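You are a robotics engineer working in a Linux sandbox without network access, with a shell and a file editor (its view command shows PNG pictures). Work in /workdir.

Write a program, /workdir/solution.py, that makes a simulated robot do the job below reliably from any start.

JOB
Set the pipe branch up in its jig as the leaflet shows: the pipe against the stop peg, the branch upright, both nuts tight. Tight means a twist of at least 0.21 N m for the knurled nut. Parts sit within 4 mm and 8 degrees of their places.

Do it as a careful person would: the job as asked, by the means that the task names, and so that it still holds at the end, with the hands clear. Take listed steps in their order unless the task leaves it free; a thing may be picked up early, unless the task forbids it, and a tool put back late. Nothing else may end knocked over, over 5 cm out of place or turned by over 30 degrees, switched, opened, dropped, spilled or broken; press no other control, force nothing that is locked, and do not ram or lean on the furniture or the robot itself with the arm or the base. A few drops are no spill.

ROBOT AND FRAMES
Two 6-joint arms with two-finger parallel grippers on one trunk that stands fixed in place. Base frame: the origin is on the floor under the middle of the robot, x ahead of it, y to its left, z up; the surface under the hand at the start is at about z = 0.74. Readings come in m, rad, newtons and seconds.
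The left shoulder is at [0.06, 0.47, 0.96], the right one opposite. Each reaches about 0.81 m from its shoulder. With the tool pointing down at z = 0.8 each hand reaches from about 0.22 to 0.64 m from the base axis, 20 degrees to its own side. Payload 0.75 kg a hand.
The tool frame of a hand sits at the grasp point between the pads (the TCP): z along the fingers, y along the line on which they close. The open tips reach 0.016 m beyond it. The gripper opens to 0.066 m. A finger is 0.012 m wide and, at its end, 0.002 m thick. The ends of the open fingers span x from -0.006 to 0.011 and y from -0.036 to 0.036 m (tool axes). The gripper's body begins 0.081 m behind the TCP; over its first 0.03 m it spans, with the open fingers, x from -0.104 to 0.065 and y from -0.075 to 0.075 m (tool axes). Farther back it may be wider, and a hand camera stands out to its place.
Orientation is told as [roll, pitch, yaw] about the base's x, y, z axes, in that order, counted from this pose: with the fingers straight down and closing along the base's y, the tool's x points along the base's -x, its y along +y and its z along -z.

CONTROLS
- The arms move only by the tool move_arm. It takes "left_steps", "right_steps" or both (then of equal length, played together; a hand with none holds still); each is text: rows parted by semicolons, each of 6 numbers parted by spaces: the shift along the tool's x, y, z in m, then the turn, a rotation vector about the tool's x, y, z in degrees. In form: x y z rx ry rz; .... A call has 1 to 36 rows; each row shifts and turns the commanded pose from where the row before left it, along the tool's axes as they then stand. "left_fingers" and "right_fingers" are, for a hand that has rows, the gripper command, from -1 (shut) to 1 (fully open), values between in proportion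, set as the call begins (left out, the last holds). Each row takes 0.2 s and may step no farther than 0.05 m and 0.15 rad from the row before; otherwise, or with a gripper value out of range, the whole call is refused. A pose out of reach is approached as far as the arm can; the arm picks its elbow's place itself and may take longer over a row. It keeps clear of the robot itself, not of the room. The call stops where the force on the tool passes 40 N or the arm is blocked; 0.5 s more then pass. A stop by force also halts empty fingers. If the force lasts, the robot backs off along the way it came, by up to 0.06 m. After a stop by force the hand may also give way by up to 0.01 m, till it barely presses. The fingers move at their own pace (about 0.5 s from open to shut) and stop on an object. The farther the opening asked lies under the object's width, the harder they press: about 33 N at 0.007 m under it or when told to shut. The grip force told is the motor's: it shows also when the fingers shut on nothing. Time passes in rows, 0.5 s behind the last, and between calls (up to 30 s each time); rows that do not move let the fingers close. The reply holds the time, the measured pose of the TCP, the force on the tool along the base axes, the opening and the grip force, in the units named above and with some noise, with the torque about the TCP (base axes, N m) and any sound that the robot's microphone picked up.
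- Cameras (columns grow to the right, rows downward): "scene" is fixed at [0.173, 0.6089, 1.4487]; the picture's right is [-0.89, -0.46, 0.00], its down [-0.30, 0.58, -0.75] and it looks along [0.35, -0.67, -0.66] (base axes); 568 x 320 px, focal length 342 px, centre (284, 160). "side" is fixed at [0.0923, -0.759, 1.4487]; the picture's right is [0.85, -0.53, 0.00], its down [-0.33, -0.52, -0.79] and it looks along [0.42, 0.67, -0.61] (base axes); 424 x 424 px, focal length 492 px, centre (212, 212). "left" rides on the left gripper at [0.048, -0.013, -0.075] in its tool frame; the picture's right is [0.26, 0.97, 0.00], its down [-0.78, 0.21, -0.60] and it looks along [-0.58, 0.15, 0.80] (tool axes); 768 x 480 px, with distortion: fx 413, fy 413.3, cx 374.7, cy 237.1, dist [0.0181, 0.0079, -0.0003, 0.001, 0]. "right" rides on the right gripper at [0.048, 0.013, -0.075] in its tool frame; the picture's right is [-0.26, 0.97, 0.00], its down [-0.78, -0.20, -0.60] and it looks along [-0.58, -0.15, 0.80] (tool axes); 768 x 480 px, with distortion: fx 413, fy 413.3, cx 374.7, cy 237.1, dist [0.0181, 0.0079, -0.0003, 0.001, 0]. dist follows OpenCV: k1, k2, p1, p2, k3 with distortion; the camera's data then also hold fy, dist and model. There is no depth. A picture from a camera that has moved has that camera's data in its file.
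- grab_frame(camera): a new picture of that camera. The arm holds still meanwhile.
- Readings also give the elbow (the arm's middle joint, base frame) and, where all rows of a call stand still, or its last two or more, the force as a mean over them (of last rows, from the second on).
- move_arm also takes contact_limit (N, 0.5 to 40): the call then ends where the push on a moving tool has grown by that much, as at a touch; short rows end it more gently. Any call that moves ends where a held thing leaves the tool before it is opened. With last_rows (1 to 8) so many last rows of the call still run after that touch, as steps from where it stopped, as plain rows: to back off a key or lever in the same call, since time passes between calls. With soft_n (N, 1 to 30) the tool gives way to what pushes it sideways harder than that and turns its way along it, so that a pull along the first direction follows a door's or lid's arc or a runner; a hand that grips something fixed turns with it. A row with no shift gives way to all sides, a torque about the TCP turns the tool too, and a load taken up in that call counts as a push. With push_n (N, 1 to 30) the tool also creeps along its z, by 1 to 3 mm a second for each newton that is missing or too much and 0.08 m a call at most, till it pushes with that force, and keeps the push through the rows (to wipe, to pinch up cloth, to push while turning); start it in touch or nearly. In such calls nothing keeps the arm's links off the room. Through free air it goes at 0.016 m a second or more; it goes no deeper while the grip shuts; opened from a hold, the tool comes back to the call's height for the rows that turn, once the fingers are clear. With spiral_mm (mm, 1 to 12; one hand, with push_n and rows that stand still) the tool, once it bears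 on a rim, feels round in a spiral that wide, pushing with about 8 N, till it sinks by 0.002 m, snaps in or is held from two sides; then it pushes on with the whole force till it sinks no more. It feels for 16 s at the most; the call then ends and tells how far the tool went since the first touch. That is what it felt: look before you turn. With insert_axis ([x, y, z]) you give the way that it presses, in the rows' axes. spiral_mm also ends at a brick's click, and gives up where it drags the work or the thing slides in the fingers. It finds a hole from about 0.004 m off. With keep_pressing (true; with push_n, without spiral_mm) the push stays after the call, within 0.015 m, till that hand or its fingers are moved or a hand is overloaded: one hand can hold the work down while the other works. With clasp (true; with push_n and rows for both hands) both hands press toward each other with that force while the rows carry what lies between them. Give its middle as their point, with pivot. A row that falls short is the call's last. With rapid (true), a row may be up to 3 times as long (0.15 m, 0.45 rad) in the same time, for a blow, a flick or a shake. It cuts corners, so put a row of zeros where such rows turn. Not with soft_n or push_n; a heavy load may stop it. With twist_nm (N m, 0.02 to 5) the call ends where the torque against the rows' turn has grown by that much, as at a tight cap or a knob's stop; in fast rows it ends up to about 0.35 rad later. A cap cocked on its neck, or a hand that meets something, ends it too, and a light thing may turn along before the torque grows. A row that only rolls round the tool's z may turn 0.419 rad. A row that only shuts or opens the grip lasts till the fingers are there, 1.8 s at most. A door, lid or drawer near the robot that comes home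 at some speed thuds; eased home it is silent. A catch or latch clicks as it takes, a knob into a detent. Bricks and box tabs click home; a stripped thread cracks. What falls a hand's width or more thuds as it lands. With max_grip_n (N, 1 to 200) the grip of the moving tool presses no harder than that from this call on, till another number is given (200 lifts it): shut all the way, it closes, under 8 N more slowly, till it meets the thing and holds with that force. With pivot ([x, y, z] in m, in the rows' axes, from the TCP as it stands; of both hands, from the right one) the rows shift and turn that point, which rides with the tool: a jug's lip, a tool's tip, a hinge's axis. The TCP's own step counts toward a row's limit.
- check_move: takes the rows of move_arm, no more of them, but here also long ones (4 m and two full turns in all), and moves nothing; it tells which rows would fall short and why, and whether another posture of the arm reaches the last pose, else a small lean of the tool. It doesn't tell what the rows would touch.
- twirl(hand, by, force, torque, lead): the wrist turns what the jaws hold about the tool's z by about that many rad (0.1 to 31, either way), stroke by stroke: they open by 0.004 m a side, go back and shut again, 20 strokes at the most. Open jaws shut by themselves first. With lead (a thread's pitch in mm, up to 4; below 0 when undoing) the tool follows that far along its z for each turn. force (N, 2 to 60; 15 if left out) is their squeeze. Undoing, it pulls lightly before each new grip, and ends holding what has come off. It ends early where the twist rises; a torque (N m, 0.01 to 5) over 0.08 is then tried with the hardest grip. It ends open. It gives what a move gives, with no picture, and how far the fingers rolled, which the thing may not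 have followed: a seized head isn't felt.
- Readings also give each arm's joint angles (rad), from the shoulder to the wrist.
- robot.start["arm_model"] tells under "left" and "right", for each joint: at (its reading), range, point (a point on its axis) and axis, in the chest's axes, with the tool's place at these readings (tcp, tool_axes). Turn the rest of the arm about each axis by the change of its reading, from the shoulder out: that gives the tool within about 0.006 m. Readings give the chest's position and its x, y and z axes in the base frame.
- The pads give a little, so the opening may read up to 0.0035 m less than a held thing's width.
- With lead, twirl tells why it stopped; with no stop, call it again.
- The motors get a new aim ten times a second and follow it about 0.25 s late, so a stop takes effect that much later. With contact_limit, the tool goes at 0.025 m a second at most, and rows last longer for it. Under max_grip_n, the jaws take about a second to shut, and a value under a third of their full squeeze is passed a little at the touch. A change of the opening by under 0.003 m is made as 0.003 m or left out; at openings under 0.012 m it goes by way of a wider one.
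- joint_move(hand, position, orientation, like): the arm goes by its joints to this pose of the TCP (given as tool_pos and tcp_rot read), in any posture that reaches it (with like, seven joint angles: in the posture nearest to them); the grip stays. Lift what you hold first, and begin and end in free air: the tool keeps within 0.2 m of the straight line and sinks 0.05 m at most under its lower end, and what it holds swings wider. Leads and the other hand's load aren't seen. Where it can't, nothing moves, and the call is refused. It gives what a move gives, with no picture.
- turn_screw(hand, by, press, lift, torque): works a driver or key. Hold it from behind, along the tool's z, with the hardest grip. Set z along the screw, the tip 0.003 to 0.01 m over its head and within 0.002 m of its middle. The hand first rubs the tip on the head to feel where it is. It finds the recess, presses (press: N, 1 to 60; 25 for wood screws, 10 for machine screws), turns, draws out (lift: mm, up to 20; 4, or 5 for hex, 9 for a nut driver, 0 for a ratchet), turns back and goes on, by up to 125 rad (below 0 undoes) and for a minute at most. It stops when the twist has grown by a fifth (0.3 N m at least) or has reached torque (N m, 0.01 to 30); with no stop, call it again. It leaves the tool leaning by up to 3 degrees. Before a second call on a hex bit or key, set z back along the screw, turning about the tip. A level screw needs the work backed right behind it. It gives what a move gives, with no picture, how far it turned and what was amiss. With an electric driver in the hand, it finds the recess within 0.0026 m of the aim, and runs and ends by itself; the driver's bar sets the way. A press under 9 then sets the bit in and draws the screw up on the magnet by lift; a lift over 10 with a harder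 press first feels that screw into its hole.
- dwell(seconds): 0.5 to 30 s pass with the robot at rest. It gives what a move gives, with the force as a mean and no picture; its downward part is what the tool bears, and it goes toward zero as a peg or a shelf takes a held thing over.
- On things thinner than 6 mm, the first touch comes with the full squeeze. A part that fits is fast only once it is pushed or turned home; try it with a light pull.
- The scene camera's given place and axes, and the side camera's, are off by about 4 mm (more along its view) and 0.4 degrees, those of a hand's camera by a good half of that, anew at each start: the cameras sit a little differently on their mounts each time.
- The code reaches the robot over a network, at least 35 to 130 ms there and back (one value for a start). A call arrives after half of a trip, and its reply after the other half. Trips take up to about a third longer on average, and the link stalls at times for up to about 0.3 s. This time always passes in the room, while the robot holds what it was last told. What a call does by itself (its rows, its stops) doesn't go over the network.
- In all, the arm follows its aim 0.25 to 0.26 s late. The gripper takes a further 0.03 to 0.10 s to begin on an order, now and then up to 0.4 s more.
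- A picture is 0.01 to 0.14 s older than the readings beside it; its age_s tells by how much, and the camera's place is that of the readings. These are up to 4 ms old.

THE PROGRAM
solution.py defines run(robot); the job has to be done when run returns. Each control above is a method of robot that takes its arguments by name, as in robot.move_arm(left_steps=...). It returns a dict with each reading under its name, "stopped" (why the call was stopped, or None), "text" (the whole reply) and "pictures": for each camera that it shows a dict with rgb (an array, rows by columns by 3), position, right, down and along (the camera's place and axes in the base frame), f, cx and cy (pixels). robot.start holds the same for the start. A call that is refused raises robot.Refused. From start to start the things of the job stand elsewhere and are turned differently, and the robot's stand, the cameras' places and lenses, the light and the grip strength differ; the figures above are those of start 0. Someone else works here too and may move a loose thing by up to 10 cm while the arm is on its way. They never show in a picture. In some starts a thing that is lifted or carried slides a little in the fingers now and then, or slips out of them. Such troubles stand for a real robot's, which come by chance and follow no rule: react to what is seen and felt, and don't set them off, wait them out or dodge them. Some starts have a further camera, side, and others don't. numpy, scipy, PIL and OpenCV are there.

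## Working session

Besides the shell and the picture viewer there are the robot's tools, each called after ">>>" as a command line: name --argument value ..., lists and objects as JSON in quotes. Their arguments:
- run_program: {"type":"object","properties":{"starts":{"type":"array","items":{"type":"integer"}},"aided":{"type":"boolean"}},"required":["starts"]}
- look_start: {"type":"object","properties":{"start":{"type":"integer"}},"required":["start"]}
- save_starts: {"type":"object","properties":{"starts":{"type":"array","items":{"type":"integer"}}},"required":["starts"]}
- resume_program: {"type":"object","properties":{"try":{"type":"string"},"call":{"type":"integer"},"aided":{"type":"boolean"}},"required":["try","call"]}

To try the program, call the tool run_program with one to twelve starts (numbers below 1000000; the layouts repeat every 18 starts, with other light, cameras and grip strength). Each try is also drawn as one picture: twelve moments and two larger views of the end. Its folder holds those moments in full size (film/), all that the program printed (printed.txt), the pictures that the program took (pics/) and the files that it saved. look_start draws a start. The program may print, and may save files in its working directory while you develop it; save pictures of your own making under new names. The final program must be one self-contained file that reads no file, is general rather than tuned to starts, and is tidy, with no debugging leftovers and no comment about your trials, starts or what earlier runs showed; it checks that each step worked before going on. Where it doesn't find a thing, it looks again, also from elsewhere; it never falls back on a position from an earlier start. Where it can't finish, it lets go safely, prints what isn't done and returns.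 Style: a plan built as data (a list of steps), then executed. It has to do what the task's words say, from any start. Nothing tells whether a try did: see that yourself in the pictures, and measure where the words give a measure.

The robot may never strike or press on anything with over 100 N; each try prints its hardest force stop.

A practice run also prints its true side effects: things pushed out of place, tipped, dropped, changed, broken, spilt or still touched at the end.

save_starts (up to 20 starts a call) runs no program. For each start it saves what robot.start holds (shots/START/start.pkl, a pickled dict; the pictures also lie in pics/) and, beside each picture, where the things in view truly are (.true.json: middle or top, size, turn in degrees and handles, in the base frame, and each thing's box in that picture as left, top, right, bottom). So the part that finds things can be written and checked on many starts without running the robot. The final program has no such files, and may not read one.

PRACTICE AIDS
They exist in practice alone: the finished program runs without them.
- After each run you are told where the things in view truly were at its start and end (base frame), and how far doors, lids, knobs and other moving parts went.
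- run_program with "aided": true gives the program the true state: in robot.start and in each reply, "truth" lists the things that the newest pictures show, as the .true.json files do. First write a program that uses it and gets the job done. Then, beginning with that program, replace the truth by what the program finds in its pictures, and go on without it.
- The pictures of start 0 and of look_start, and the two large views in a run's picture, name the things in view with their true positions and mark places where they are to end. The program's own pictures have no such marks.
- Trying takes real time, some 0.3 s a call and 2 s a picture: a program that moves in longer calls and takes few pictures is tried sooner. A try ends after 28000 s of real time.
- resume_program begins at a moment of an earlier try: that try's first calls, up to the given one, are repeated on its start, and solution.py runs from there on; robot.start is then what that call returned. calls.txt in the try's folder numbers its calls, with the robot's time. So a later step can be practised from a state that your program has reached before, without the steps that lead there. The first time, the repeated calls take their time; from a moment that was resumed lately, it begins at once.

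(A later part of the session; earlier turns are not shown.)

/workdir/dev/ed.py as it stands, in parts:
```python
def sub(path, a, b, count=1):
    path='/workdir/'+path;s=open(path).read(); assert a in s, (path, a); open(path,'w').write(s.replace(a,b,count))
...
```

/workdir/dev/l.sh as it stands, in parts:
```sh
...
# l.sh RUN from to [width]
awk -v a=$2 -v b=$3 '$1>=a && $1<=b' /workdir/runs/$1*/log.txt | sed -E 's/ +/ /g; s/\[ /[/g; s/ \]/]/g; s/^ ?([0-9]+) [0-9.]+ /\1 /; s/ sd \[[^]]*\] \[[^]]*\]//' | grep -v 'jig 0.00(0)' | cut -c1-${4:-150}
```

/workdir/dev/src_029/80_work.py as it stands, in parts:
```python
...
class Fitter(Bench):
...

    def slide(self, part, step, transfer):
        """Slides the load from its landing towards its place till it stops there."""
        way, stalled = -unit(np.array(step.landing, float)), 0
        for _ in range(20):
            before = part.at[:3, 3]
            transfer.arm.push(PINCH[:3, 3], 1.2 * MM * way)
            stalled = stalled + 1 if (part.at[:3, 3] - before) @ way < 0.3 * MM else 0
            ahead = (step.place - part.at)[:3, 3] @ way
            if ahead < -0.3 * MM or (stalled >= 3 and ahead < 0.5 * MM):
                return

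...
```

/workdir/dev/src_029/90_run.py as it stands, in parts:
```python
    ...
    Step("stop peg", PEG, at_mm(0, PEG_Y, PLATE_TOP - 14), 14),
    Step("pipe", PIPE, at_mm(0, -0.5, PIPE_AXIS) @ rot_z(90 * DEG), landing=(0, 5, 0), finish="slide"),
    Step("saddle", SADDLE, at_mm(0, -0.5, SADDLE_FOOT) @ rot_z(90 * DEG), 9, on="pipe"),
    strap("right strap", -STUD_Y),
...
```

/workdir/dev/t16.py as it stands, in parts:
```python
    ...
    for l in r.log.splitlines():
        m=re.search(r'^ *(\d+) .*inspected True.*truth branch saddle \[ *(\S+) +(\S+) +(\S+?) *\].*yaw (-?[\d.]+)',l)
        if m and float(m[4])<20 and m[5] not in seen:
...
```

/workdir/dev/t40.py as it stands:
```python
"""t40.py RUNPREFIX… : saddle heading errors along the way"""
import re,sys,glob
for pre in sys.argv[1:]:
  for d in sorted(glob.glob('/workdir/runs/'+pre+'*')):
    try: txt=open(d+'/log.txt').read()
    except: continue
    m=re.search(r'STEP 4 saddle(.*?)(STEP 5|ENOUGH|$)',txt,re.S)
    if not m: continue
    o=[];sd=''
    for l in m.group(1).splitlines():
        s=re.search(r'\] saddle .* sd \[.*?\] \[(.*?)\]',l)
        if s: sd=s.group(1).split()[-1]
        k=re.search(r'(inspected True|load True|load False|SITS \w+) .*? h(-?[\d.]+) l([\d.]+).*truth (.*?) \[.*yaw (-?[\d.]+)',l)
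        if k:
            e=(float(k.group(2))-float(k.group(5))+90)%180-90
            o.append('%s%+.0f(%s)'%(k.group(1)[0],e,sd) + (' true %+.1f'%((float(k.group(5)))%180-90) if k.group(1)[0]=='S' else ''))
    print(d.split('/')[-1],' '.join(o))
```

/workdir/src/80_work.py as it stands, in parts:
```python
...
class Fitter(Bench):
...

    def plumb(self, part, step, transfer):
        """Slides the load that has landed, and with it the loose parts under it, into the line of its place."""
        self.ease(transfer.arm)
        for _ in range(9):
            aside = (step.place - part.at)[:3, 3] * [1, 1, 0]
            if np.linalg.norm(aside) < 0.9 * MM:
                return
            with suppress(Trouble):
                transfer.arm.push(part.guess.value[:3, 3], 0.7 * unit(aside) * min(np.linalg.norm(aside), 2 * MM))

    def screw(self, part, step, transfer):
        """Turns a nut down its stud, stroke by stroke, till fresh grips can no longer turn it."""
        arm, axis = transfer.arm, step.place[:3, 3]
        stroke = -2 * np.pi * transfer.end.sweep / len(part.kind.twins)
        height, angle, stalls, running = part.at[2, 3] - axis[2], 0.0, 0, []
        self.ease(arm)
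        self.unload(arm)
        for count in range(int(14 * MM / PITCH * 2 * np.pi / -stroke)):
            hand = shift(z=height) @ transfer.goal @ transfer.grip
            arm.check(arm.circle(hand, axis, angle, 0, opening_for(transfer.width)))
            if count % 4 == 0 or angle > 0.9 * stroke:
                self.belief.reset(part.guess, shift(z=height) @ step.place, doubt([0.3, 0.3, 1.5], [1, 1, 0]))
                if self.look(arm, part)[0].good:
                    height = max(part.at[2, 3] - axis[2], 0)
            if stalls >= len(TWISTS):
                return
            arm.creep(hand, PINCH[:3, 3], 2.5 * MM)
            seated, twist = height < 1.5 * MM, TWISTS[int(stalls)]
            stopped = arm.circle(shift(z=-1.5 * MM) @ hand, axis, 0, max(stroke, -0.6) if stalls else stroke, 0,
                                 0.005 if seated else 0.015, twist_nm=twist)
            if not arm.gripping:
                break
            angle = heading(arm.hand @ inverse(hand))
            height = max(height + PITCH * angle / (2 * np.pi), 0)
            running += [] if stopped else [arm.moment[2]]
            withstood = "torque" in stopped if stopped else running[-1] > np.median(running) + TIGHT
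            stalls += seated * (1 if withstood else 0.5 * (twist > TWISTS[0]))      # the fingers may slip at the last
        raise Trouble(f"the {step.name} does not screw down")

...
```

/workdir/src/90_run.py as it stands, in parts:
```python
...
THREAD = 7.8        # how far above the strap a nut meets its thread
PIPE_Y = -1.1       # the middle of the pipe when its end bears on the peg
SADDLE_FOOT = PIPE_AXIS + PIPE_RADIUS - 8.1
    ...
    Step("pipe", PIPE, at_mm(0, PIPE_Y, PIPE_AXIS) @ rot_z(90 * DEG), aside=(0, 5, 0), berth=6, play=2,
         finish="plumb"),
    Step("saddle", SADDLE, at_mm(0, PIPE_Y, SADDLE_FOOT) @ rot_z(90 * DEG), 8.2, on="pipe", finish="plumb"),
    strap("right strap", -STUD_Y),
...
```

>>> run_program --starts '[118,130,131,134,143,126,120,123]' --aided true

```text
start 118: the program ran to its end; ended at 2295 s after 1122 calls; force stops 0; side effects: none; picture: runs/043_start118/film.png
truly, at the start (base frame, m): vee block middle [0.33, -0.11, 0.757], turned 53.0 degrees; clamp strap middle [0.669, -0.293, 0.745], turned -170.0 degrees; vee block middle [0.304, -0.319, 0.757], turned -170.0 degrees; clamp strap middle [0.57, -0.448, 0.745], turned -101.0 degrees; drilled pipe middle [0.58, -0.349, 0.767], turned -87.0 degrees; stop peg middle [0.582, 0.258, 0.771], turned -36.0 degrees; branch saddle middle [0.317, 0.269, 0.755], turned -109.0 degrees; short branch pipe middle [0.656, 0.162, 0.77], turned 156.0 degrees; pipe flange middle [0.479, 0.257, 0.749], turned 33.0 degrees; knurled nut middle [0.343, 0.066, 0.748], turned 130.0 degrees; knurled nut middle [0.519, 0.36, 0.748], turned 132.0 degrees; square tube leg middle [0.515, 0.49, 0.795], turned -90.0 degrees
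truly, at the end (base frame, m): vee block middle [0.521, -0.108, 0.773], turned -90.0 degrees; clamp strap middle [0.555, -0.07, 0.824], turned -90.0 degrees; vee block middle [0.521, 0.088, 0.773], turned 90.0 degrees; clamp strap middle [0.555, 0.05, 0.824], turned -89.0 degrees; drilled pipe middle [0.521, -0.01, 0.798], turned -90.0 degrees; stop peg middle [0.521, -0.139, 0.773], turned -56.0 degrees; branch saddle middle [0.521, -0.01, 0.826], turned 89.0 degrees; short branch pipe middle [0.521, -0.01, 0.857], turned 139.0 degrees; pipe flange middle [0.521, -0.01, 0.884], turned 89.0 degrees; knurled nut middle [0.557, -0.07, 0.837], turned 132.0 degrees; knurled nut middle [0.557, 0.05, 0.837], turned 95.0 degrees; square tube leg middle [0.515, 0.49, 0.795], turned -90.0 degrees; scrap tray middle [0.531, -0.55, 0.754], turned -90.0 degrees
The pipe branch is set up in its jig.

start 130: the program ran to its end; ended at 1833 s after 807 calls; force stops 0; side effects: none; picture: runs/043_start130/film.png
truly, at the start (base frame, m): vee block middle [0.721, -0.332, 0.757], turned 16.0 degrees; clamp strap middle [0.715, -0.442, 0.745], turned 7.0 degrees; vee block middle [0.583, -0.326, 0.757], turned -111.0 degrees; clamp strap middle [0.65, -0.156, 0.745], turned -6.0 degrees; drilled pipe middle [0.399, -0.197, 0.761], turned -94.0 degrees; stop peg middle [0.582, 0.249, 0.771], turned 114.0 degrees; branch saddle middle [0.52, 0.267, 0.755], turned -113.0 degrees; short branch pipe middle [0.647, 0.13, 0.77], turned 41.0 degrees; pipe flange middle [0.369, 0.103, 0.749], turned -81.0 degrees; knurled nut middle [0.578, 0.314, 0.748], turned 175.0 degrees; knurled nut middle [0.348, 0.286, 0.748], turned -87.0 degrees; keeper bar middle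 [0.481, -0.95, 0.744], turned -90.0 degrees; new roller middle [0.551, -0.92, 0.747], turned -90.0 degrees; scrap tray middle [0.531, -0.5, 0.754], turned -90.0 degrees
truly, at the end (base frame, m): vee block middle [0.521, 0.138, 0.773], turned 90.0 degrees; clamp strap middle [0.555, 0.099, 0.824], turned -90.0 degrees; vee block middle [0.521, -0.058, 0.773], turned -90.0 degrees; clamp strap middle [0.554, -0.02, 0.824], turned -90.0 degrees; drilled pipe middle [0.521, 0.039, 0.798], turned -90.0 degrees; stop peg middle [0.521, -0.089, 0.773], turned 56.0 degrees; branch saddle middle [0.521, 0.039, 0.826], turned -90.0 degrees; short branch pipe middle [0.522, 0.039, 0.857], turned 40.0 degrees; pipe flange middle [0.522, 0.039, 0.884], turned 0.0 degrees; knurled nut middle [0.557, 0.1, 0.837], turned 172.0 degrees; knurled nut middle [0.557, -0.02, 0.837], turned 4.0 degrees; scrap tray middle [0.531, -0.5, 0.754], turned -90.0 degrees
The pipe branch is set up in its jig.

start 131: the program ran to its end; ended at 2119 s after 970 calls; force stops 0; side effects: none; picture: runs/043_start131/film.png
truly, at the start (base frame, m): vee block middle [0.32, 0.022, 0.757], turned -1.0 degrees; clamp strap middle [0.714, -0.251, 0.745], turned -94.0 degrees; vee block middle [0.405, 0.036, 0.757], turned 174.0 degrees; clamp strap middle [0.555, -0.311, 0.745], turned 27.0 degrees; drilled pipe middle [0.459, -0.285, 0.767], turned -10.0 degrees; stop peg middle [0.641, 0.269, 0.771], turned 131.0 degrees; branch saddle middle [0.313, 0.221, 0.755], turned 92.0 degrees; short branch pipe middle [0.546, 0.273, 0.77], turned 128.0 degrees; pipe flange middle [0.472, 0.383, 0.749], turned 149.0 degrees; knurled nut middle [0.407, 0.176, 0.748],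 turned -159.0 degrees; knurled nut middle [0.597, 0.27, 0.748], turned 94.0 degrees
truly, at the end (base frame, m): vee block middle [0.521, 0.138, 0.773], turned 90.0 degrees; clamp strap middle [0.555, -0.02, 0.824], turned -90.0 degrees; vee block middle [0.521, -0.058, 0.773], turned 90.0 degrees; clamp strap middle [0.555, 0.099, 0.824], turned -90.0 degrees; drilled pipe middle [0.521, 0.038, 0.798], turned 90.0 degrees; stop peg middle [0.521, -0.09, 0.773], turned 124.0 degrees; branch saddle middle [0.522, 0.037, 0.826], turned -91.0 degrees; short branch pipe middle [0.522, 0.037, 0.857], turned 98.0 degrees; pipe flange middle [0.523, 0.037, 0.884], turned 179.0 degrees; knurled nut middle [0.557, -0.02, 0.837], turned -81.0 degrees; knurled nut middle [0.557, 0.1, 0.837], turned 82.0 degrees; square tube leg middle [0.515, 0.54, 0.795], turned -90.0 degrees; scrap tray middle [0.531, -0.5, 0.754], turned -90.0 degrees
The pipe branch is set up in its jig.

start 134: the program ran to its end; ended at 2002 s after 923 calls; force stops 0; side effects: none; picture: runs/043_start134/film.png
truly, at the start (base frame, m): vee block middle [0.682, -0.307, 0.757], turned -173.0 degrees; clamp strap middle [0.341, -0.168, 0.745], turned -88.0 degrees; vee block middle [0.348, -0.049, 0.757], turned 145.0 degrees; clamp strap middle [0.755, -0.335, 0.745], turned -5.0 degrees; drilled pipe middle [0.495, -0.364, 0.764], turned 19.0 degrees; stop peg middle [0.546, 0.215, 0.771], turned -43.0 degrees; branch saddle middle [0.397, 0.226, 0.755], turned -29.0 degrees; short branch pipe middle [0.505, 0.281, 0.77], turned 56.0 degrees; pipe flange middle [0.575, 0.373, 0.749], turned 116.0 degrees; knurled nut middle [0.327, 0.066, 0.748], turned -97.0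 degrees; knurled nut middle [0.49, 0.36, 0.748], turned 43.0 degrees; square tube leg middle [0.515, 0.49, 0.795], turned -90.0 degrees
truly, at the end (base frame, m): vee block middle [0.521, -0.108, 0.773], turned -90.0 degrees; clamp strap middle [0.555, -0.07, 0.824], turned -90.0 degrees; vee block middle [0.521, 0.088, 0.773], turned 90.0 degrees; clamp strap middle [0.555, 0.05, 0.824], turned -90.0 degrees; drilled pipe middle [0.521, -0.012, 0.798], turned -90.0 degrees; stop peg middle [0.521, -0.139, 0.773], turned -42.0 degrees; branch saddle middle [0.521, -0.012, 0.826], turned -90.0 degrees; short branch pipe middle [0.522, -0.012, 0.857], turned -9.0 degrees; pipe flange middle [0.522, -0.012, 0.884], turned 0.0 degrees; knurled nut middle [0.557, -0.07, 0.837], turned -102.0 degrees; knurled nut middle [0.557, 0.05, 0.837], turned 92.0 degrees; square tube leg middle [0.515, 0.49, 0.795], turned -90.0 degrees
The pipe branch is set up in its jig.

start 143: the program ran to its end; ended at 1664 s after 723 calls; force stops 0; side effects: none; picture: runs/043_start143/film.png
truly, at the start (base frame, m): vee block middle [0.325, -0.047, 0.757], turned 164.0 degrees; clamp strap middle [0.574, -0.338, 0.745], turned 15.0 degrees; vee block middle [0.523, -0.166, 0.757], turned -76.0 degrees; clamp strap middle [0.308, -0.2, 0.745], turned 135.0 degrees; drilled pipe middle [0.437, -0.244, 0.764], turned 0.0 degrees; stop peg middle [0.617, 0.385, 0.771], turned -80.0 degrees; branch saddle middle [0.356, 0.297, 0.755], turned 98.0 degrees; short branch pipe middle [0.517, 0.258, 0.77], turned 67.0 degrees; pipe flange middle [0.5, 0.326, 0.749], turned -173.0 degrees; knurled nut middle [0.356, 0.161, 0.748], turned -9.0 degrees; knurled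 nut middle [0.457, 0.249, 0.748], turned -104.0 degrees
truly, at the end (base frame, m): vee block middle [0.471, 0.138, 0.773], turned -90.0 degrees; clamp strap middle [0.505, -0.019, 0.824], turned -90.0 degrees; vee block middle [0.471, -0.058, 0.773], turned -90.0 degrees; clamp strap middle [0.505, 0.1, 0.824], turned -89.0 degrees; drilled pipe middle [0.471, 0.038, 0.798], turned -90.0 degrees; stop peg middle [0.471, -0.09, 0.773], turned -101.0 degrees; branch saddle middle [0.471, 0.038, 0.826], turned 90.0 degrees; short branch pipe middle [0.471, 0.038, 0.857], turned 52.0 degrees; pipe flange middle [0.472, 0.038, 0.884], turned -180.0 degrees; knurled nut middle [0.507, 0.1, 0.837], turned 21.0 degrees; knurled nut middle [0.507, -0.02, 0.837], turned -135.0 degrees; square tube leg middle [0.465, 0.54, 0.795], turned -90.0 degrees; scrap tray middle [0.481, -0.5, 0.754], turned -90.0 degrees; square tube leg middle [0.555, 0.54, 0.795], turned -90.0 degrees
The pipe branch is set up in its jig.

start 126: the program ran to its end; ended at 1652 s after 786 calls; force stops 0; side effects: none; picture: runs/043_start126/film.png
truly, at the start (base frame, m): vee block middle [0.588, -0.187, 0.757], turned 160.0 degrees; clamp strap middle [0.525, -0.309, 0.745], turned -27.0 degrees; vee block middle [0.602, -0.404, 0.757], turned 170.0 degrees; clamp strap middle [0.289, -0.27, 0.745], turned -141.0 degrees; drilled pipe middle [0.507, -0.358, 0.771], turned -85.0 degrees; stop peg middle [0.591, 0.287, 0.771], turned -12.0 degrees; branch saddle middle [0.39, -0.118, 0.755], turned -84.0 degrees; short branch pipe middle [0.623, 0.05, 0.77], turned -110.0 degrees; pipe flange middle [0.494, 0.179, 0.749], turned -118.0 degrees; knurled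 nut middle [0.41, 0.182, 0.748], turned -35.0 degrees; knurled nut middle [0.389, 0.272, 0.748], turned 98.0 degrees
truly, at the end (base frame, m): vee block middle [0.471, 0.038, 0.773], turned 90.0 degrees; clamp strap middle [0.505, 0.0, 0.824], turned -90.0 degrees; vee block middle [0.471, -0.158, 0.773], turned -90.0 degrees; clamp strap middle [0.505, -0.12, 0.824], turned -90.0 degrees; drilled pipe middle [0.471, -0.061, 0.798], turned -90.0 degrees; stop peg middle [0.471, -0.189, 0.773], turned -34.0 degrees; branch saddle middle [0.471, -0.061, 0.826], turned -89.0 degrees; short branch pipe middle [0.472, -0.061, 0.857], turned -110.0 degrees; pipe flange middle [0.472, -0.061, 0.884], turned -180.0 degrees; knurled nut middle [0.507, -0.12, 0.837], turned -45.0 degrees; knurled nut middle [0.507, 0.0, 0.837], turned 46.0 degrees; square tube leg middle [0.465, 0.44, 0.795], turned -90.0 degrees; short apron middle [0.52, 0.514, 0.769], turned 0.0 degrees; square tube leg middle [0.555, 0.44, 0.795], turned -90.0 degrees; scrap tray middle [0.481, -0.6, 0.754], turned -90.0 degrees
The pipe branch is set up in its jig.

start 120: the program ran to its end; ended at 2295 s after 1141 calls; force stops 0; side effects: none; picture: runs/043_start120/film.png
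truly, at the start (base frame, m): vee block middle [0.311, -0.097, 0.757], turned 140.0 degrees; clamp strap middle [0.281, -0.233, 0.745], turned 179.0 degrees; vee block middle [0.692, -0.461, 0.757], turned 95.0 degrees; clamp strap middle [0.574, -0.384, 0.745], turned -110.0 degrees; drilled pipe middle [0.529, -0.316, 0.763], turned 176.0 degrees; stop peg middle [0.479, 0.249, 0.771], turned 95.0 degrees; branch saddle middle [0.705, 0.272, 0.755], turned 18.0 degrees; short branch pipe middle [0.527, 0.203, 0.77], turned -25.0 degrees; pipe flange middle [0.468, 0.317, 0.749], turned 35.0 degrees; knurled nut middle [0.362, 0.162, 0.748], turned 105.0 degrees; knurled nut middle [0.382, 0.269, 0.748], turned 178.0 degrees
truly, at the end (base frame, m): vee block middle [0.471, 0.088, 0.773], turned 90.0 degrees; clamp strap middle [0.505, 0.049, 0.824], turned -89.0 degrees; vee block middle [0.471, -0.108, 0.773], turned 90.0 degrees; clamp strap middle [0.505, -0.07, 0.824], turned -90.0 degrees; drilled pipe middle [0.471, -0.011, 0.798], turned 90.0 degrees; stop peg middle [0.471, -0.139, 0.773], turned 96.0 degrees; branch saddle middle [0.472, -0.011, 0.826], turned -90.0 degrees; short branch pipe middle [0.472, -0.011, 0.857], turned -10.0 degrees; pipe flange middle [0.472, -0.012, 0.884], turned 90.0 degrees; knurled nut middle [0.507, -0.07, 0.837], turned 69.0 degrees; knurled nut middle [0.507, 0.05, 0.837], turned -120.0 degrees; square tube leg middle [0.465, 0.49, 0.795], turned -90.0 degrees; scrap tray middle [0.481, -0.55, 0.754], turned -90.0 degrees; square tube leg middle [0.555, 0.49, 0.795], turned -90.0 degrees; short apron middle [0.52, 0.564, 0.769], turned 0.0 degrees; cross rib middle [0.52, 0.598, 0.769], turned 0.0 degrees
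The pipe branch is set up in its jig.

start 123: the program ran to its end; ended at 1791 s after 779 calls; force stops 0; side effects: none; picture: runs/043_start123/film.png
truly, at the start (base frame, m): vee block middle [0.552, -0.401, 0.757], turned -147.0 degrees; clamp strap middle [0.268, -0.361, 0.745], turned -40.0 degrees; vee block middle [0.593, -0.265, 0.757], turned 162.0 degrees; clamp strap middle [0.635, -0.471, 0.745], turned 168.0 degrees; drilled pipe middle [0.348, -0.403, 0.761], turned 77.0 degrees; stop peg middle [0.507, 0.086, 0.771], turned 106.0 degrees; branch saddle middle [0.339, -0.11, 0.755], turned -175.0 degrees; short branch pipe middle [0.451, 0.086, 0.77], turned -36.0 degrees; pipe flange middle [0.481, 0.165, 0.749], turned 142.0 degrees; knurled nut middle [0.267, -0.006, 0.748], turned -132.0 degrees; knurled nut middle [0.402, 0.134, 0.748], turned -101.0 degrees
truly, at the end (base frame, m): vee block middle [0.471, -0.208, 0.773], turned -90.0 degrees; clamp strap middle [0.505, -0.05, 0.824], turned -90.0 degrees; vee block middle [0.471, -0.012, 0.773], turned 90.0 degrees; clamp strap middle [0.505, -0.171, 0.824], turned -90.0 degrees; drilled pipe middle [0.471, -0.112, 0.798], turned 90.0 degrees; stop peg middle [0.471, -0.239, 0.773], turned 14.0 degrees; branch saddle middle [0.471, -0.112, 0.826], turned 90.0 degrees; short branch pipe middle [0.471, -0.112, 0.857], turned -35.0 degrees; pipe flange middle [0.471, -0.112, 0.884], turned 90.0 degrees; knurled nut middle [0.507, -0.17, 0.837], turned -119.0 degrees; knurled nut middle [0.507, -0.05, 0.837], turned -103.0 degrees; square tube leg middle [0.465, 0.39, 0.795], turned -90.0 degrees; square tube leg middle [0.345, 0.695, 0.795], turned -90.0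 degrees; short apron middle [0.52, 0.464, 0.769], turned 0.0 degrees; cross rib middle [0.52, 0.498, 0.769], turned 0.0 degrees; short apron middle [0.52, 0.532, 0.769], turned 0.0 degrees
The pipe branch is set up in its jig.
```

View /workdir/runs/043_start131/film.png

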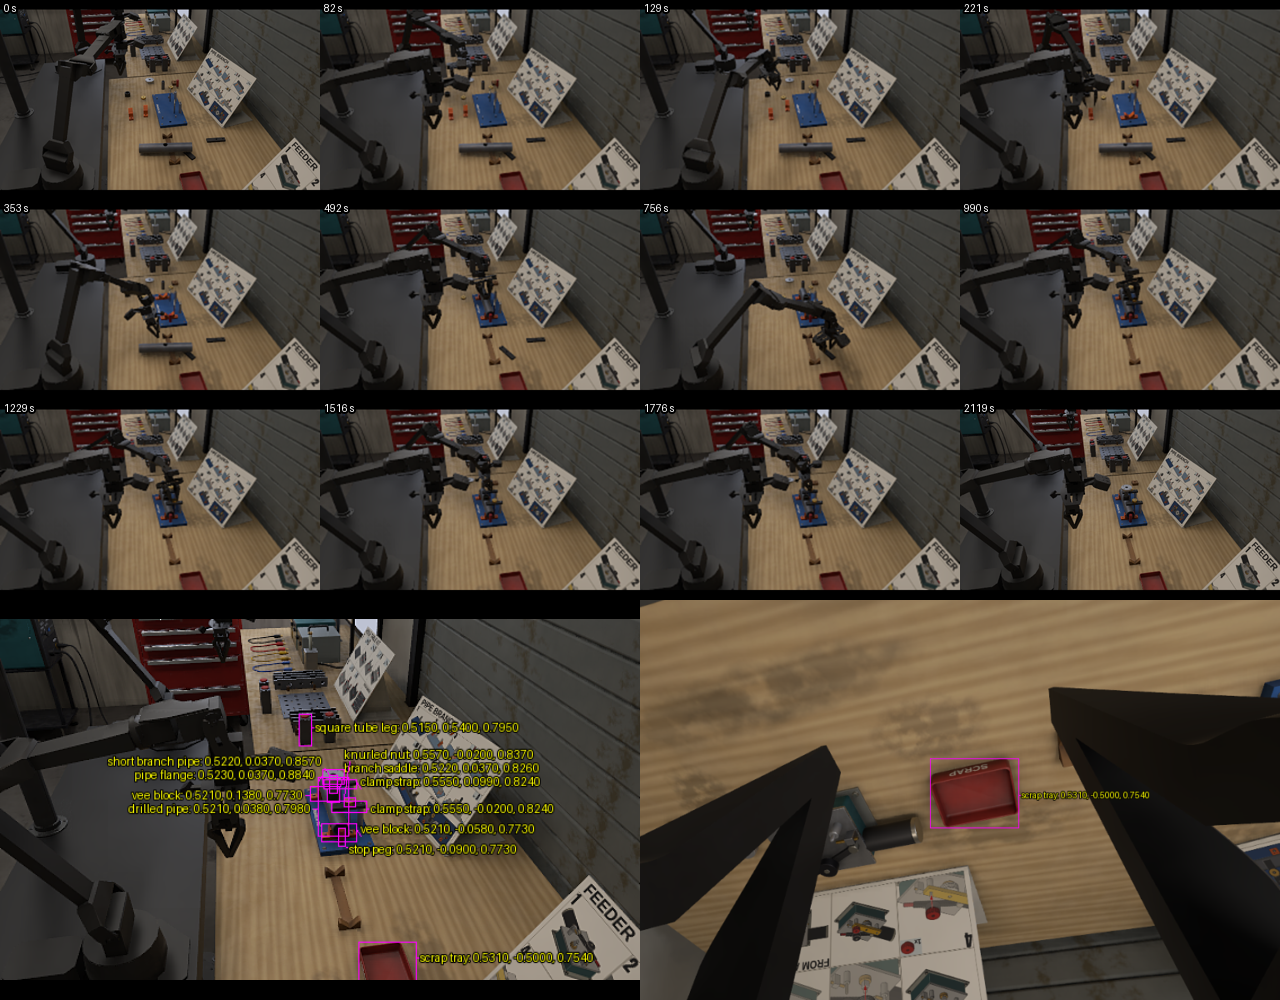

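```bash
cd /workdir; cp -r src dev/src_043; python dev/t40.py 043 | sed -E 's/( l[-+][0-9]+\([0-9.]+\))+/ ../'; for s in 118 130 131 134 143 126 120 123; do echo "$s: $(grep -E 'SITS.*(drilled|saddle|branch pipe|flange)' runs/043_start$s/log.txt | sed -E 's/.*SITS (\w+) \[([^]]*)\].*truth ([a-z ]*) \[([^]]*)\].*/\1 \2 T \4/; s/ +/ /g' | awk '{printf "%s est(%s,%s) T(%s,%s) | ", substr($1,1,1),$2,$3,$6,$7}')"; done
```

```text
043_start118 i-0(3.2) .. S-0(2.) true +0.0
043_start120 i-0(2.) .. S-0(2.1) true +0.0
043_start123 i-1(2.2) .. S+1(2.2) true +0.0
043_start126 i+0(2.4) .. S-0(2.2) true +0.0
043_start130 i-1(2.2) .. S-1(2.1) true +1.0
043_start131 i+0(2.4) .. S-0(2.1) true +0.0
043_start134 i+0(2.) .. S-0(1.9) true +0.0
043_start143 i-0(2.1) .. S-1(2.) true +1.0
118: T est(0.3,-1.3) T(0.,-1.) | T est(0.6,-1.7) T(1.,-1.) | T est(0.1,-1.) T(0.,-1.) | T est(0.4,0.3) T(0.,-0.) | 
130: T est(0.1,-0.2) T(0.,-0.) | T est(0.8,-1.1) T(0.,-1.) | T est(-0.2,-0.7) T(0.,-1.) | T est(0.5,-1.1) T(1.,-1.) | 
131: T est(-0.5,-0.9) T(0.,-1.) | T est(0.9,-2.8) T(0.,-3.) | T est(-0.2,-2.1) T(1.,-3.) | T est(1.5,-2.2) T(2.,-3.) | 
134: T est(0.,-0.4) T(0.,-1.) | T est(1.4,-2.3) T(1.,-2.) | T est(-0.1,-1.2) T(1.,-2.) | T est(0.5,-2.) T(1.,-2.) | 
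143: T est(0.,-1.9) T(0.,-2.) | T est(0.4,-3.) T(0.,-2.) | T est(-0.,-1.6) T(1.,-2.) | T est(0.5,-1.7) T(1.,-2.) | 
126: T est(-0.,-1.7) T(0.,-2.) | T est(-0.2,-0.4) T(0.,-1.) | T est(0.3,-0.2) T(1.,0.) | T est(0.9,-0.4) T(1.,-1.) | 
120: T est(0.1,-0.2) T(0.,-1.) | T est(0.8,-1.2) T(0.,-1.) | T est(-0.4,-0.4) T(1.,-1.) | T est(0.8,-1.5) T(1.,-2.) | 
123: T est(0.3,-1.5) T(0.,-2.) | T est(0.4,-0.6) T(0.,-1.) | T est(0.3,-2.1) T(1.,-2.) | T est(0.6,-1.9) T(0.,-2.) | 
```

```bash
cd /workdir && for s in 131 134 143; do echo == $s;  dev/l.sh 043_start$s 0 2000 250 | sed -n '/STEP 4/,/STEP 5/p' | sed -n '/SINK/,$p' | grep -E '\] pipe|load|inch|crept|SUNK|SINK|SITS|LET_GO|glide|hover|fingers|stir|PLUMB' | sed -E 's/\(.*\)>\([^)]*\)//; s/step \[[^]]*\] \[[^]]*\]//; s/ err \[[^]]*\]//; s/truth branch saddle/T/; s/tilt[0-9]+ roll-?[0-9]+ //' | cut -c1-120 | tail -16; done; sed -n '/def leads/,/def inch/p' src/40_arm.py | head -120
```

```text
== 131
305 load True [-1.2 -1.1 71.] h-89.7 l0.1 | T [-1. -1. 86.] yaw -90.0 tilt 1
305 PLUMB
306 inch  [-0.7 -2.1 87.8] lag [2.2 -2.3 5.] F [-0.4 1.5 6.3] w 32.7
307 inch  [-0.9 -2. 86.6] lag [3. -2.3 5.] F [-5.3 4.7 4.] w 32.7
308 inch  [-0.3 -3.1 87.2] lag [3.9 -1.7 5.] F [-10.2 7.7 5.5] w 32.7
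309 inch  [-0.3 -3.1 87.2] lag [4.4 -1.2 5.] F [-10. 8.2 4.1] w 32.7
310 inch  [-0.5 -3.1 86.6] lag [4.9 -0.8 4.9] F [-8.3 7.6 4.7] w 32.7
311 inch  [-0.4 -3.3 87.2] lag [5.5 -0.2 4.9] F [-13.2 9. 4.8] w 32.7
312 inch  [-0.1 -4. 87.5] lag [5.9 0.9 4.8] F [-6.9 4.1 7.1] w 32.7
313 inch  [0.4 -3.6 87.7] lag [6.3 1.9 4.8] F [-2.4 2.6 6.7] w 32.7
314 inch  [0.5 -4.3 88.] lag [6.4 2.6 4.9] F [-1.9 -0.5 9.7] w 32.7
314 LET_GO
315 fingers 0.06 grip 0.0 -> [4. -0.2 84.9] lag [2.9 -0.7 6.5] F [1. -0.3 1.2] w 59.7
316 glide to [0.4 11. 112.5] -> [0.7 11.4 112.4] tilt23 roll-1 lag [3.2 -1.2 32.5] F [7.8 -6.1 -2.5] w 59.7
317 glide to [-2.8 22.7 150.] -> [-3.2 22.9 148.6] tilt23 roll-1 lag [2.9 0.1 32.5] F [6.1 -4.6 -1.4] w 59.7
321 SITS True [0.9 -2.8 69.8] h-90.3 l0.3 | T [0. -3. 86.] yaw -90.0 tilt 0
== 134
285 inch  [0.1 -0.7 95.6] lag [4.2 -1.8 14.5] F [2.5 -2.1 -1.] w 33.1
286 inch  [1.7 -0.6 96.] lag [3.2 -2.1 11.] F [-0.2 -0.4 -0.5] w 33.1
287 inch  [1.7 -1. 92.6] lag [3.3 -2. 10.7] F [-1.1 1. 0.9] w 33.1
288 inch  [1.8 -1.2 91.6] lag [3.1 -1.7 8.8] F [-1. -1.3 2.5] w 33.1
289 inch  [1.8 -1.2 91.2] lag [3.2 -1.4 6.9] F [-0.8 -0.2 3.6] w 33.1
290 inch  [2.1 -1.5 91.4] lag [3.1 -1.1 5.2] F [-1.7 1.6 5.1] w 33.1
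291 inch  [2.2 -1.5 90.2] lag [2.9 -0.9 3.5] F [-3.8 3.6 6.2] w 33.1
291 SUNK [1.1 -0.4 -0.1] Fz 6.2
292 load True [1.3 -1.9 72.] h-90.1 l0.9 | T [1. -2. 87.] yaw -90.0 tilt 1
292 PLUMB
293 inch  [1.8 -2.6 90.4] lag [2.3 -0.2 4.5] F [-0.9 -0.5 7.4] w 33.1
293 LET_GO
294 fingers 0.06 grip 0.0 -> [2.7 -2. 90.1] lag [1.8 -0.3 4.4] F [2.6 -2.4 0.7] w 60.1
295 glide to [-8.1 9. 115.8] -> [-7.7 9.2 117.5] tilt31 roll0 lag [3.6 -3.5 34.] F [6. -6.6 0.] w 60.1
296 glide to [-18.6 20.2 153.2] -> [-17.7 20.3 154.5] tilt31 roll0 lag [0.2 -0.8 31.2] F [5.3 -5.7 -0.9] w 60.1
300 SITS True [1.4 -2.3 70.6] h-90.1 l0.9 | T [1. -2. 86.] yaw -90.0 tilt 1
== 143
231 SINK
232 inch  [-0.9 -0.7 96.8] lag [0.9 -3.5 8.1] F [1.8 -1.2 1.7] w 33.1
233 inch  [-1.1 -2.2 96.9] lag [0.8 -2.8 6.4] F [0.6 -0.2 0.8] w 33.1
234 inch  [-1.7 -1.6 93.3] lag [1.7 -1.7 7.6] F [-1.5 0.8 0.2] w 33.1
235 inch  [-1.8 -1.5 90.6] lag [1.8 -1.7 6.2] F [0.9 -1.1 1.5] w 33.1
236 inch  [-1.6 -1.7 90.1] lag [1.7 -1.6 4.6] F [0.8 -0.8 0.4] w 33.1
237 inch  [-0.1 -1.4 89.9] lag [1. -1.1 3.9] F [0.9 -2.6 8.7] w 33.1
237 SUNK [0.2 -1. 0.9] Fz 8.7
238 load True [-0.1 -2.3 71.1] h90.2 l0.5 | T [0. -2. 86.] yaw 91.0 tilt 0
238 PLUMB
239 inch  [-0.7 -1.4 89.1] lag [1.1 -0.4 4.] F [0.1 -1.3 9.1] w 33.1
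239 LET_GO
240 fingers 0.06 grip 0.0 -> [-0.2 -1.6 89.8] lag [0.9 -0.5 4.] F [-0.6 -0.2 -0.7] w 60.1
241 glide to [-2.7 1.1 119.5] -> [-2.2 0.2 120.6] tilt7 roll-0 lag [3.7 -3.5 35.9] F [3.5 -2.6 -1.9] w 60.1
242 glide to [-4.8 3.1 160.4] -> [-4.6 2.6 159.7] tilt7 roll-0 lag [2.4 -2.4 36.6] F [0. -1.3 -2.6] w 60.1
246 SITS True [0.4 -3. 70.6] h90.1 l0.3 | T [0. -2. 86.] yaw 91.0 tilt 0
    def leads(self, q):
        """How far each joint's command leads it while it turns down, and up, against friction and gravity."""
        shoulder, elbow = burdens(q, self.mass)
        return 1e-3 * np.array([[-3, -13 - 92 * shoulder, -14.5 - 27 * elbow, -3.5, -5, -3.5],
                                [3, 7 - 31 * shoulder, 0.5 - 27 * elbow, 4, 4, 4.5]])

    # readings

    def read(self, reply):
        key = self.name + "_"
        rot = Rotation.from_euler("xyz", reply[key + "tcp_rot"]).as_matrix()
        self.told = pose(rot, reply[key + "tool_pos"]) @ TOOL_DOWN
        self.opening = reply[key + "gripper_width"]
        self.force = np.array(reply[key + "force"])
        self.moment = np.array(reply[key + "moment"])
        self.arrive(np.delete(reply[key + "joint angles"], 2))

    @property
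    def gripping(self):
        return -5 * MM < self.opening - self.width < 3 * MM

    @property
    def holding(self):
        return self.load is not None and self.gripping

    def arrive(self, joints):
        """Takes on a new posture, in which less is known of the arm's slack."""
        if self.joints is not None:
            kept = np.exp(-np.sqrt(np.abs(joints - self.joints).max() / 0.3))
            self.slack.value = nudge(kept * step_of(self.slack.value))
            self.belief.fade(self.slack, kept, (1 - kept ** 2) * SLACK)
        self.joints = joints

    # motion

    def send(self, path, fingers=None, **options):
        """Commands a path of joints, a row for each; returns why it was stopped, if it was."""
        if fingers is not None:
            options[self.name + "_fingers"] = float(np.clip(2 * fingers / WIDEST - 1, -1, 1))
        for first in range(0, len(path), 36):
            rows, aim = [], self.aim
            for command in path[first:first + 36]:
                step = step_of(inverse(aim) @ self.forward(command))
                row = np.r_[step[:3].round(4), (step[3:] / DEG).round(2)]
                aim = aim @ nudge(row * [1, 1, 1, DEG, DEG, DEG])
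                rows.append(" ".join(f"{value:.4f}" for value in row))
            try:
                reply = self.robot.move_arm(**{self.name + "_steps": "; ".join(rows)}, **options)
            except self.robot.Refused as refusal:
                return str(refusal)
            stopped = self.accept(reply, command, aim)
            if stopped:
                self.settle()
                return stopped
        return None

    def order(self, command):
        """Commands a nearby posture outright, free of the small errors that rows add up."""
        aim = self.forward(command)
        angles = Rotation.from_matrix((aim @ TOOL_DOWN)[:3, :3]).as_euler("xyz")
        reply = self.robot.joint_move(hand=self.name, position=aim[:3, 3].tolist(), orientation=angles.tolist(),
                                      like=np.insert(command, 2, 0).tolist())
        return self.accept(reply, command, aim)

    def accept(self, reply, command, aim):
        self.read(reply)
        stopped = reply["stopped"]
        if not stopped and ("out of reach" in reply["text"] or (self.told - aim)[2, 3] > 0.03):
            stopped = "it does not get where it is told to"
        self.command, self.aim = (self.joints, self.told) if stopped else (command, aim)
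        return stopped

    def settle(self):
        """Gives the arm a known command that keeps it where it is."""
        with suppress(self.robot.Refused):
            self.order(self.joints + self.leads(self.joints).mean(0))

    def check(self, stopped):
        if stopped:
            raise Trouble(f"the {self.name} arm was stopped: {stopped}")

    def move(self, path, **options):
        self.check(self.send(path, **options))

    def set_fingers(self, opening):
        self.move([self.command] * 4, fingers=opening)

    @property
    def lag(self):
        """From the tool to where it is commanded to be."""
        return (self.aim - self.told)[:3, 3]

    # long moves

    def commands_for(self, path):
        """The commands that lead the joints along a path."""
        if not np.abs(np.diff([self.joints, *path], axis=0)).max() < 1.5:
            raise Trouble("the way is out of reach")
        commands = [self.command]
        lead, moved = self.command - self.joints, np.zeros(6)
        for before, joints in zip([self.joints, *path], path):
            moved = np.clip(moved + joints - before, -0.005, 0.005)
            down, up = self.leads(joints)
            lead = np.where(moved > 0.003, up, np.where(moved < -0.003, down, np.clip(lead, down, up)))
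            commands.append(joints + lead)
        return np.array(commands)

    def rows_for(self, a, b, pace):
        step = step_of(inverse(self.forward(a)) @ self.forward(b))
        return max(np.linalg.norm(step[:3]) / pace, np.linalg.norm(step[3:]) / min(0.13, 6 * pace + 0.02),
                   np.abs(b - a).max() / 0.2, (a - b)[1] / max(2 * reserve(a - self.leads(a)[0], self.mass), 0.006))

    def paced(self, path, pace):
        """Rows for a path of the joints that start and stop softly, at a pace in metres a row."""
        commands = self.commands_for(path)
        length = np.r_[0, np.cumsum([self.rows_for(a, b, pace) + 1e-6 for a, b in zip(commands, commands[1:])])]
        count = int(length[-1] + 2.7)
        steps = np.minimum(np.minimum(np.arange(1, count + 1), np.arange(count, 0, -1) - 0.3) / 2, 1)
        marks = np.cumsum(steps) / steps.sum() * length[-1]
        return np.array([np.interp(marks, length, column) for column in commands.T]).T
```

```bash
cd /workdir/dev && export OMP_NUM_THREADS=1 && python - <<'EOF'
from ed import *
sub('src/90_run.py','''8.2, on="pipe", finish="plumb"),''','''8.2, on="pipe", finish="slide"),''')
sub('src/90_run.py','''play=2,
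         finish="plumb"),''','''play=2,
         finish="slide"),''')
sub('src/90_run.py','PIPE_Y = -1.1 ','PIPE_Y = -0.8 ')
sub('src/80_work.py','''    def plumb(self, part, step, transfer):
        """Slides the load that has landed, and with it the loose parts under it, into the line of its place."""''','''    def plumb(self, part, step, transfer, free=(1, 1, 0)):
        """Moves the load that has landed, and with it the loose parts under it, into the line of its place."""''')
sub('src/80_work.py','''(step.place - part.at)[:3, 3] * [1, 1, 0]
''','''(step.place - part.at)[:3, 3] * free
''')
sub('src/80_work.py','''    def screw(self, part, step, transfer):''','''    def slide(self, part, step, transfer):
        """Slides the pipe along its vees up to the peg, held itself or by the saddle that engages it."""
        self.plumb(part, step, transfer, (0, 1, 0))

    def screw(self, part, step, transfer):''')
EOF
cd /workdir; python dev/mk.py dev/dbg.py UPTO=5
```

```text
2477 lines
```

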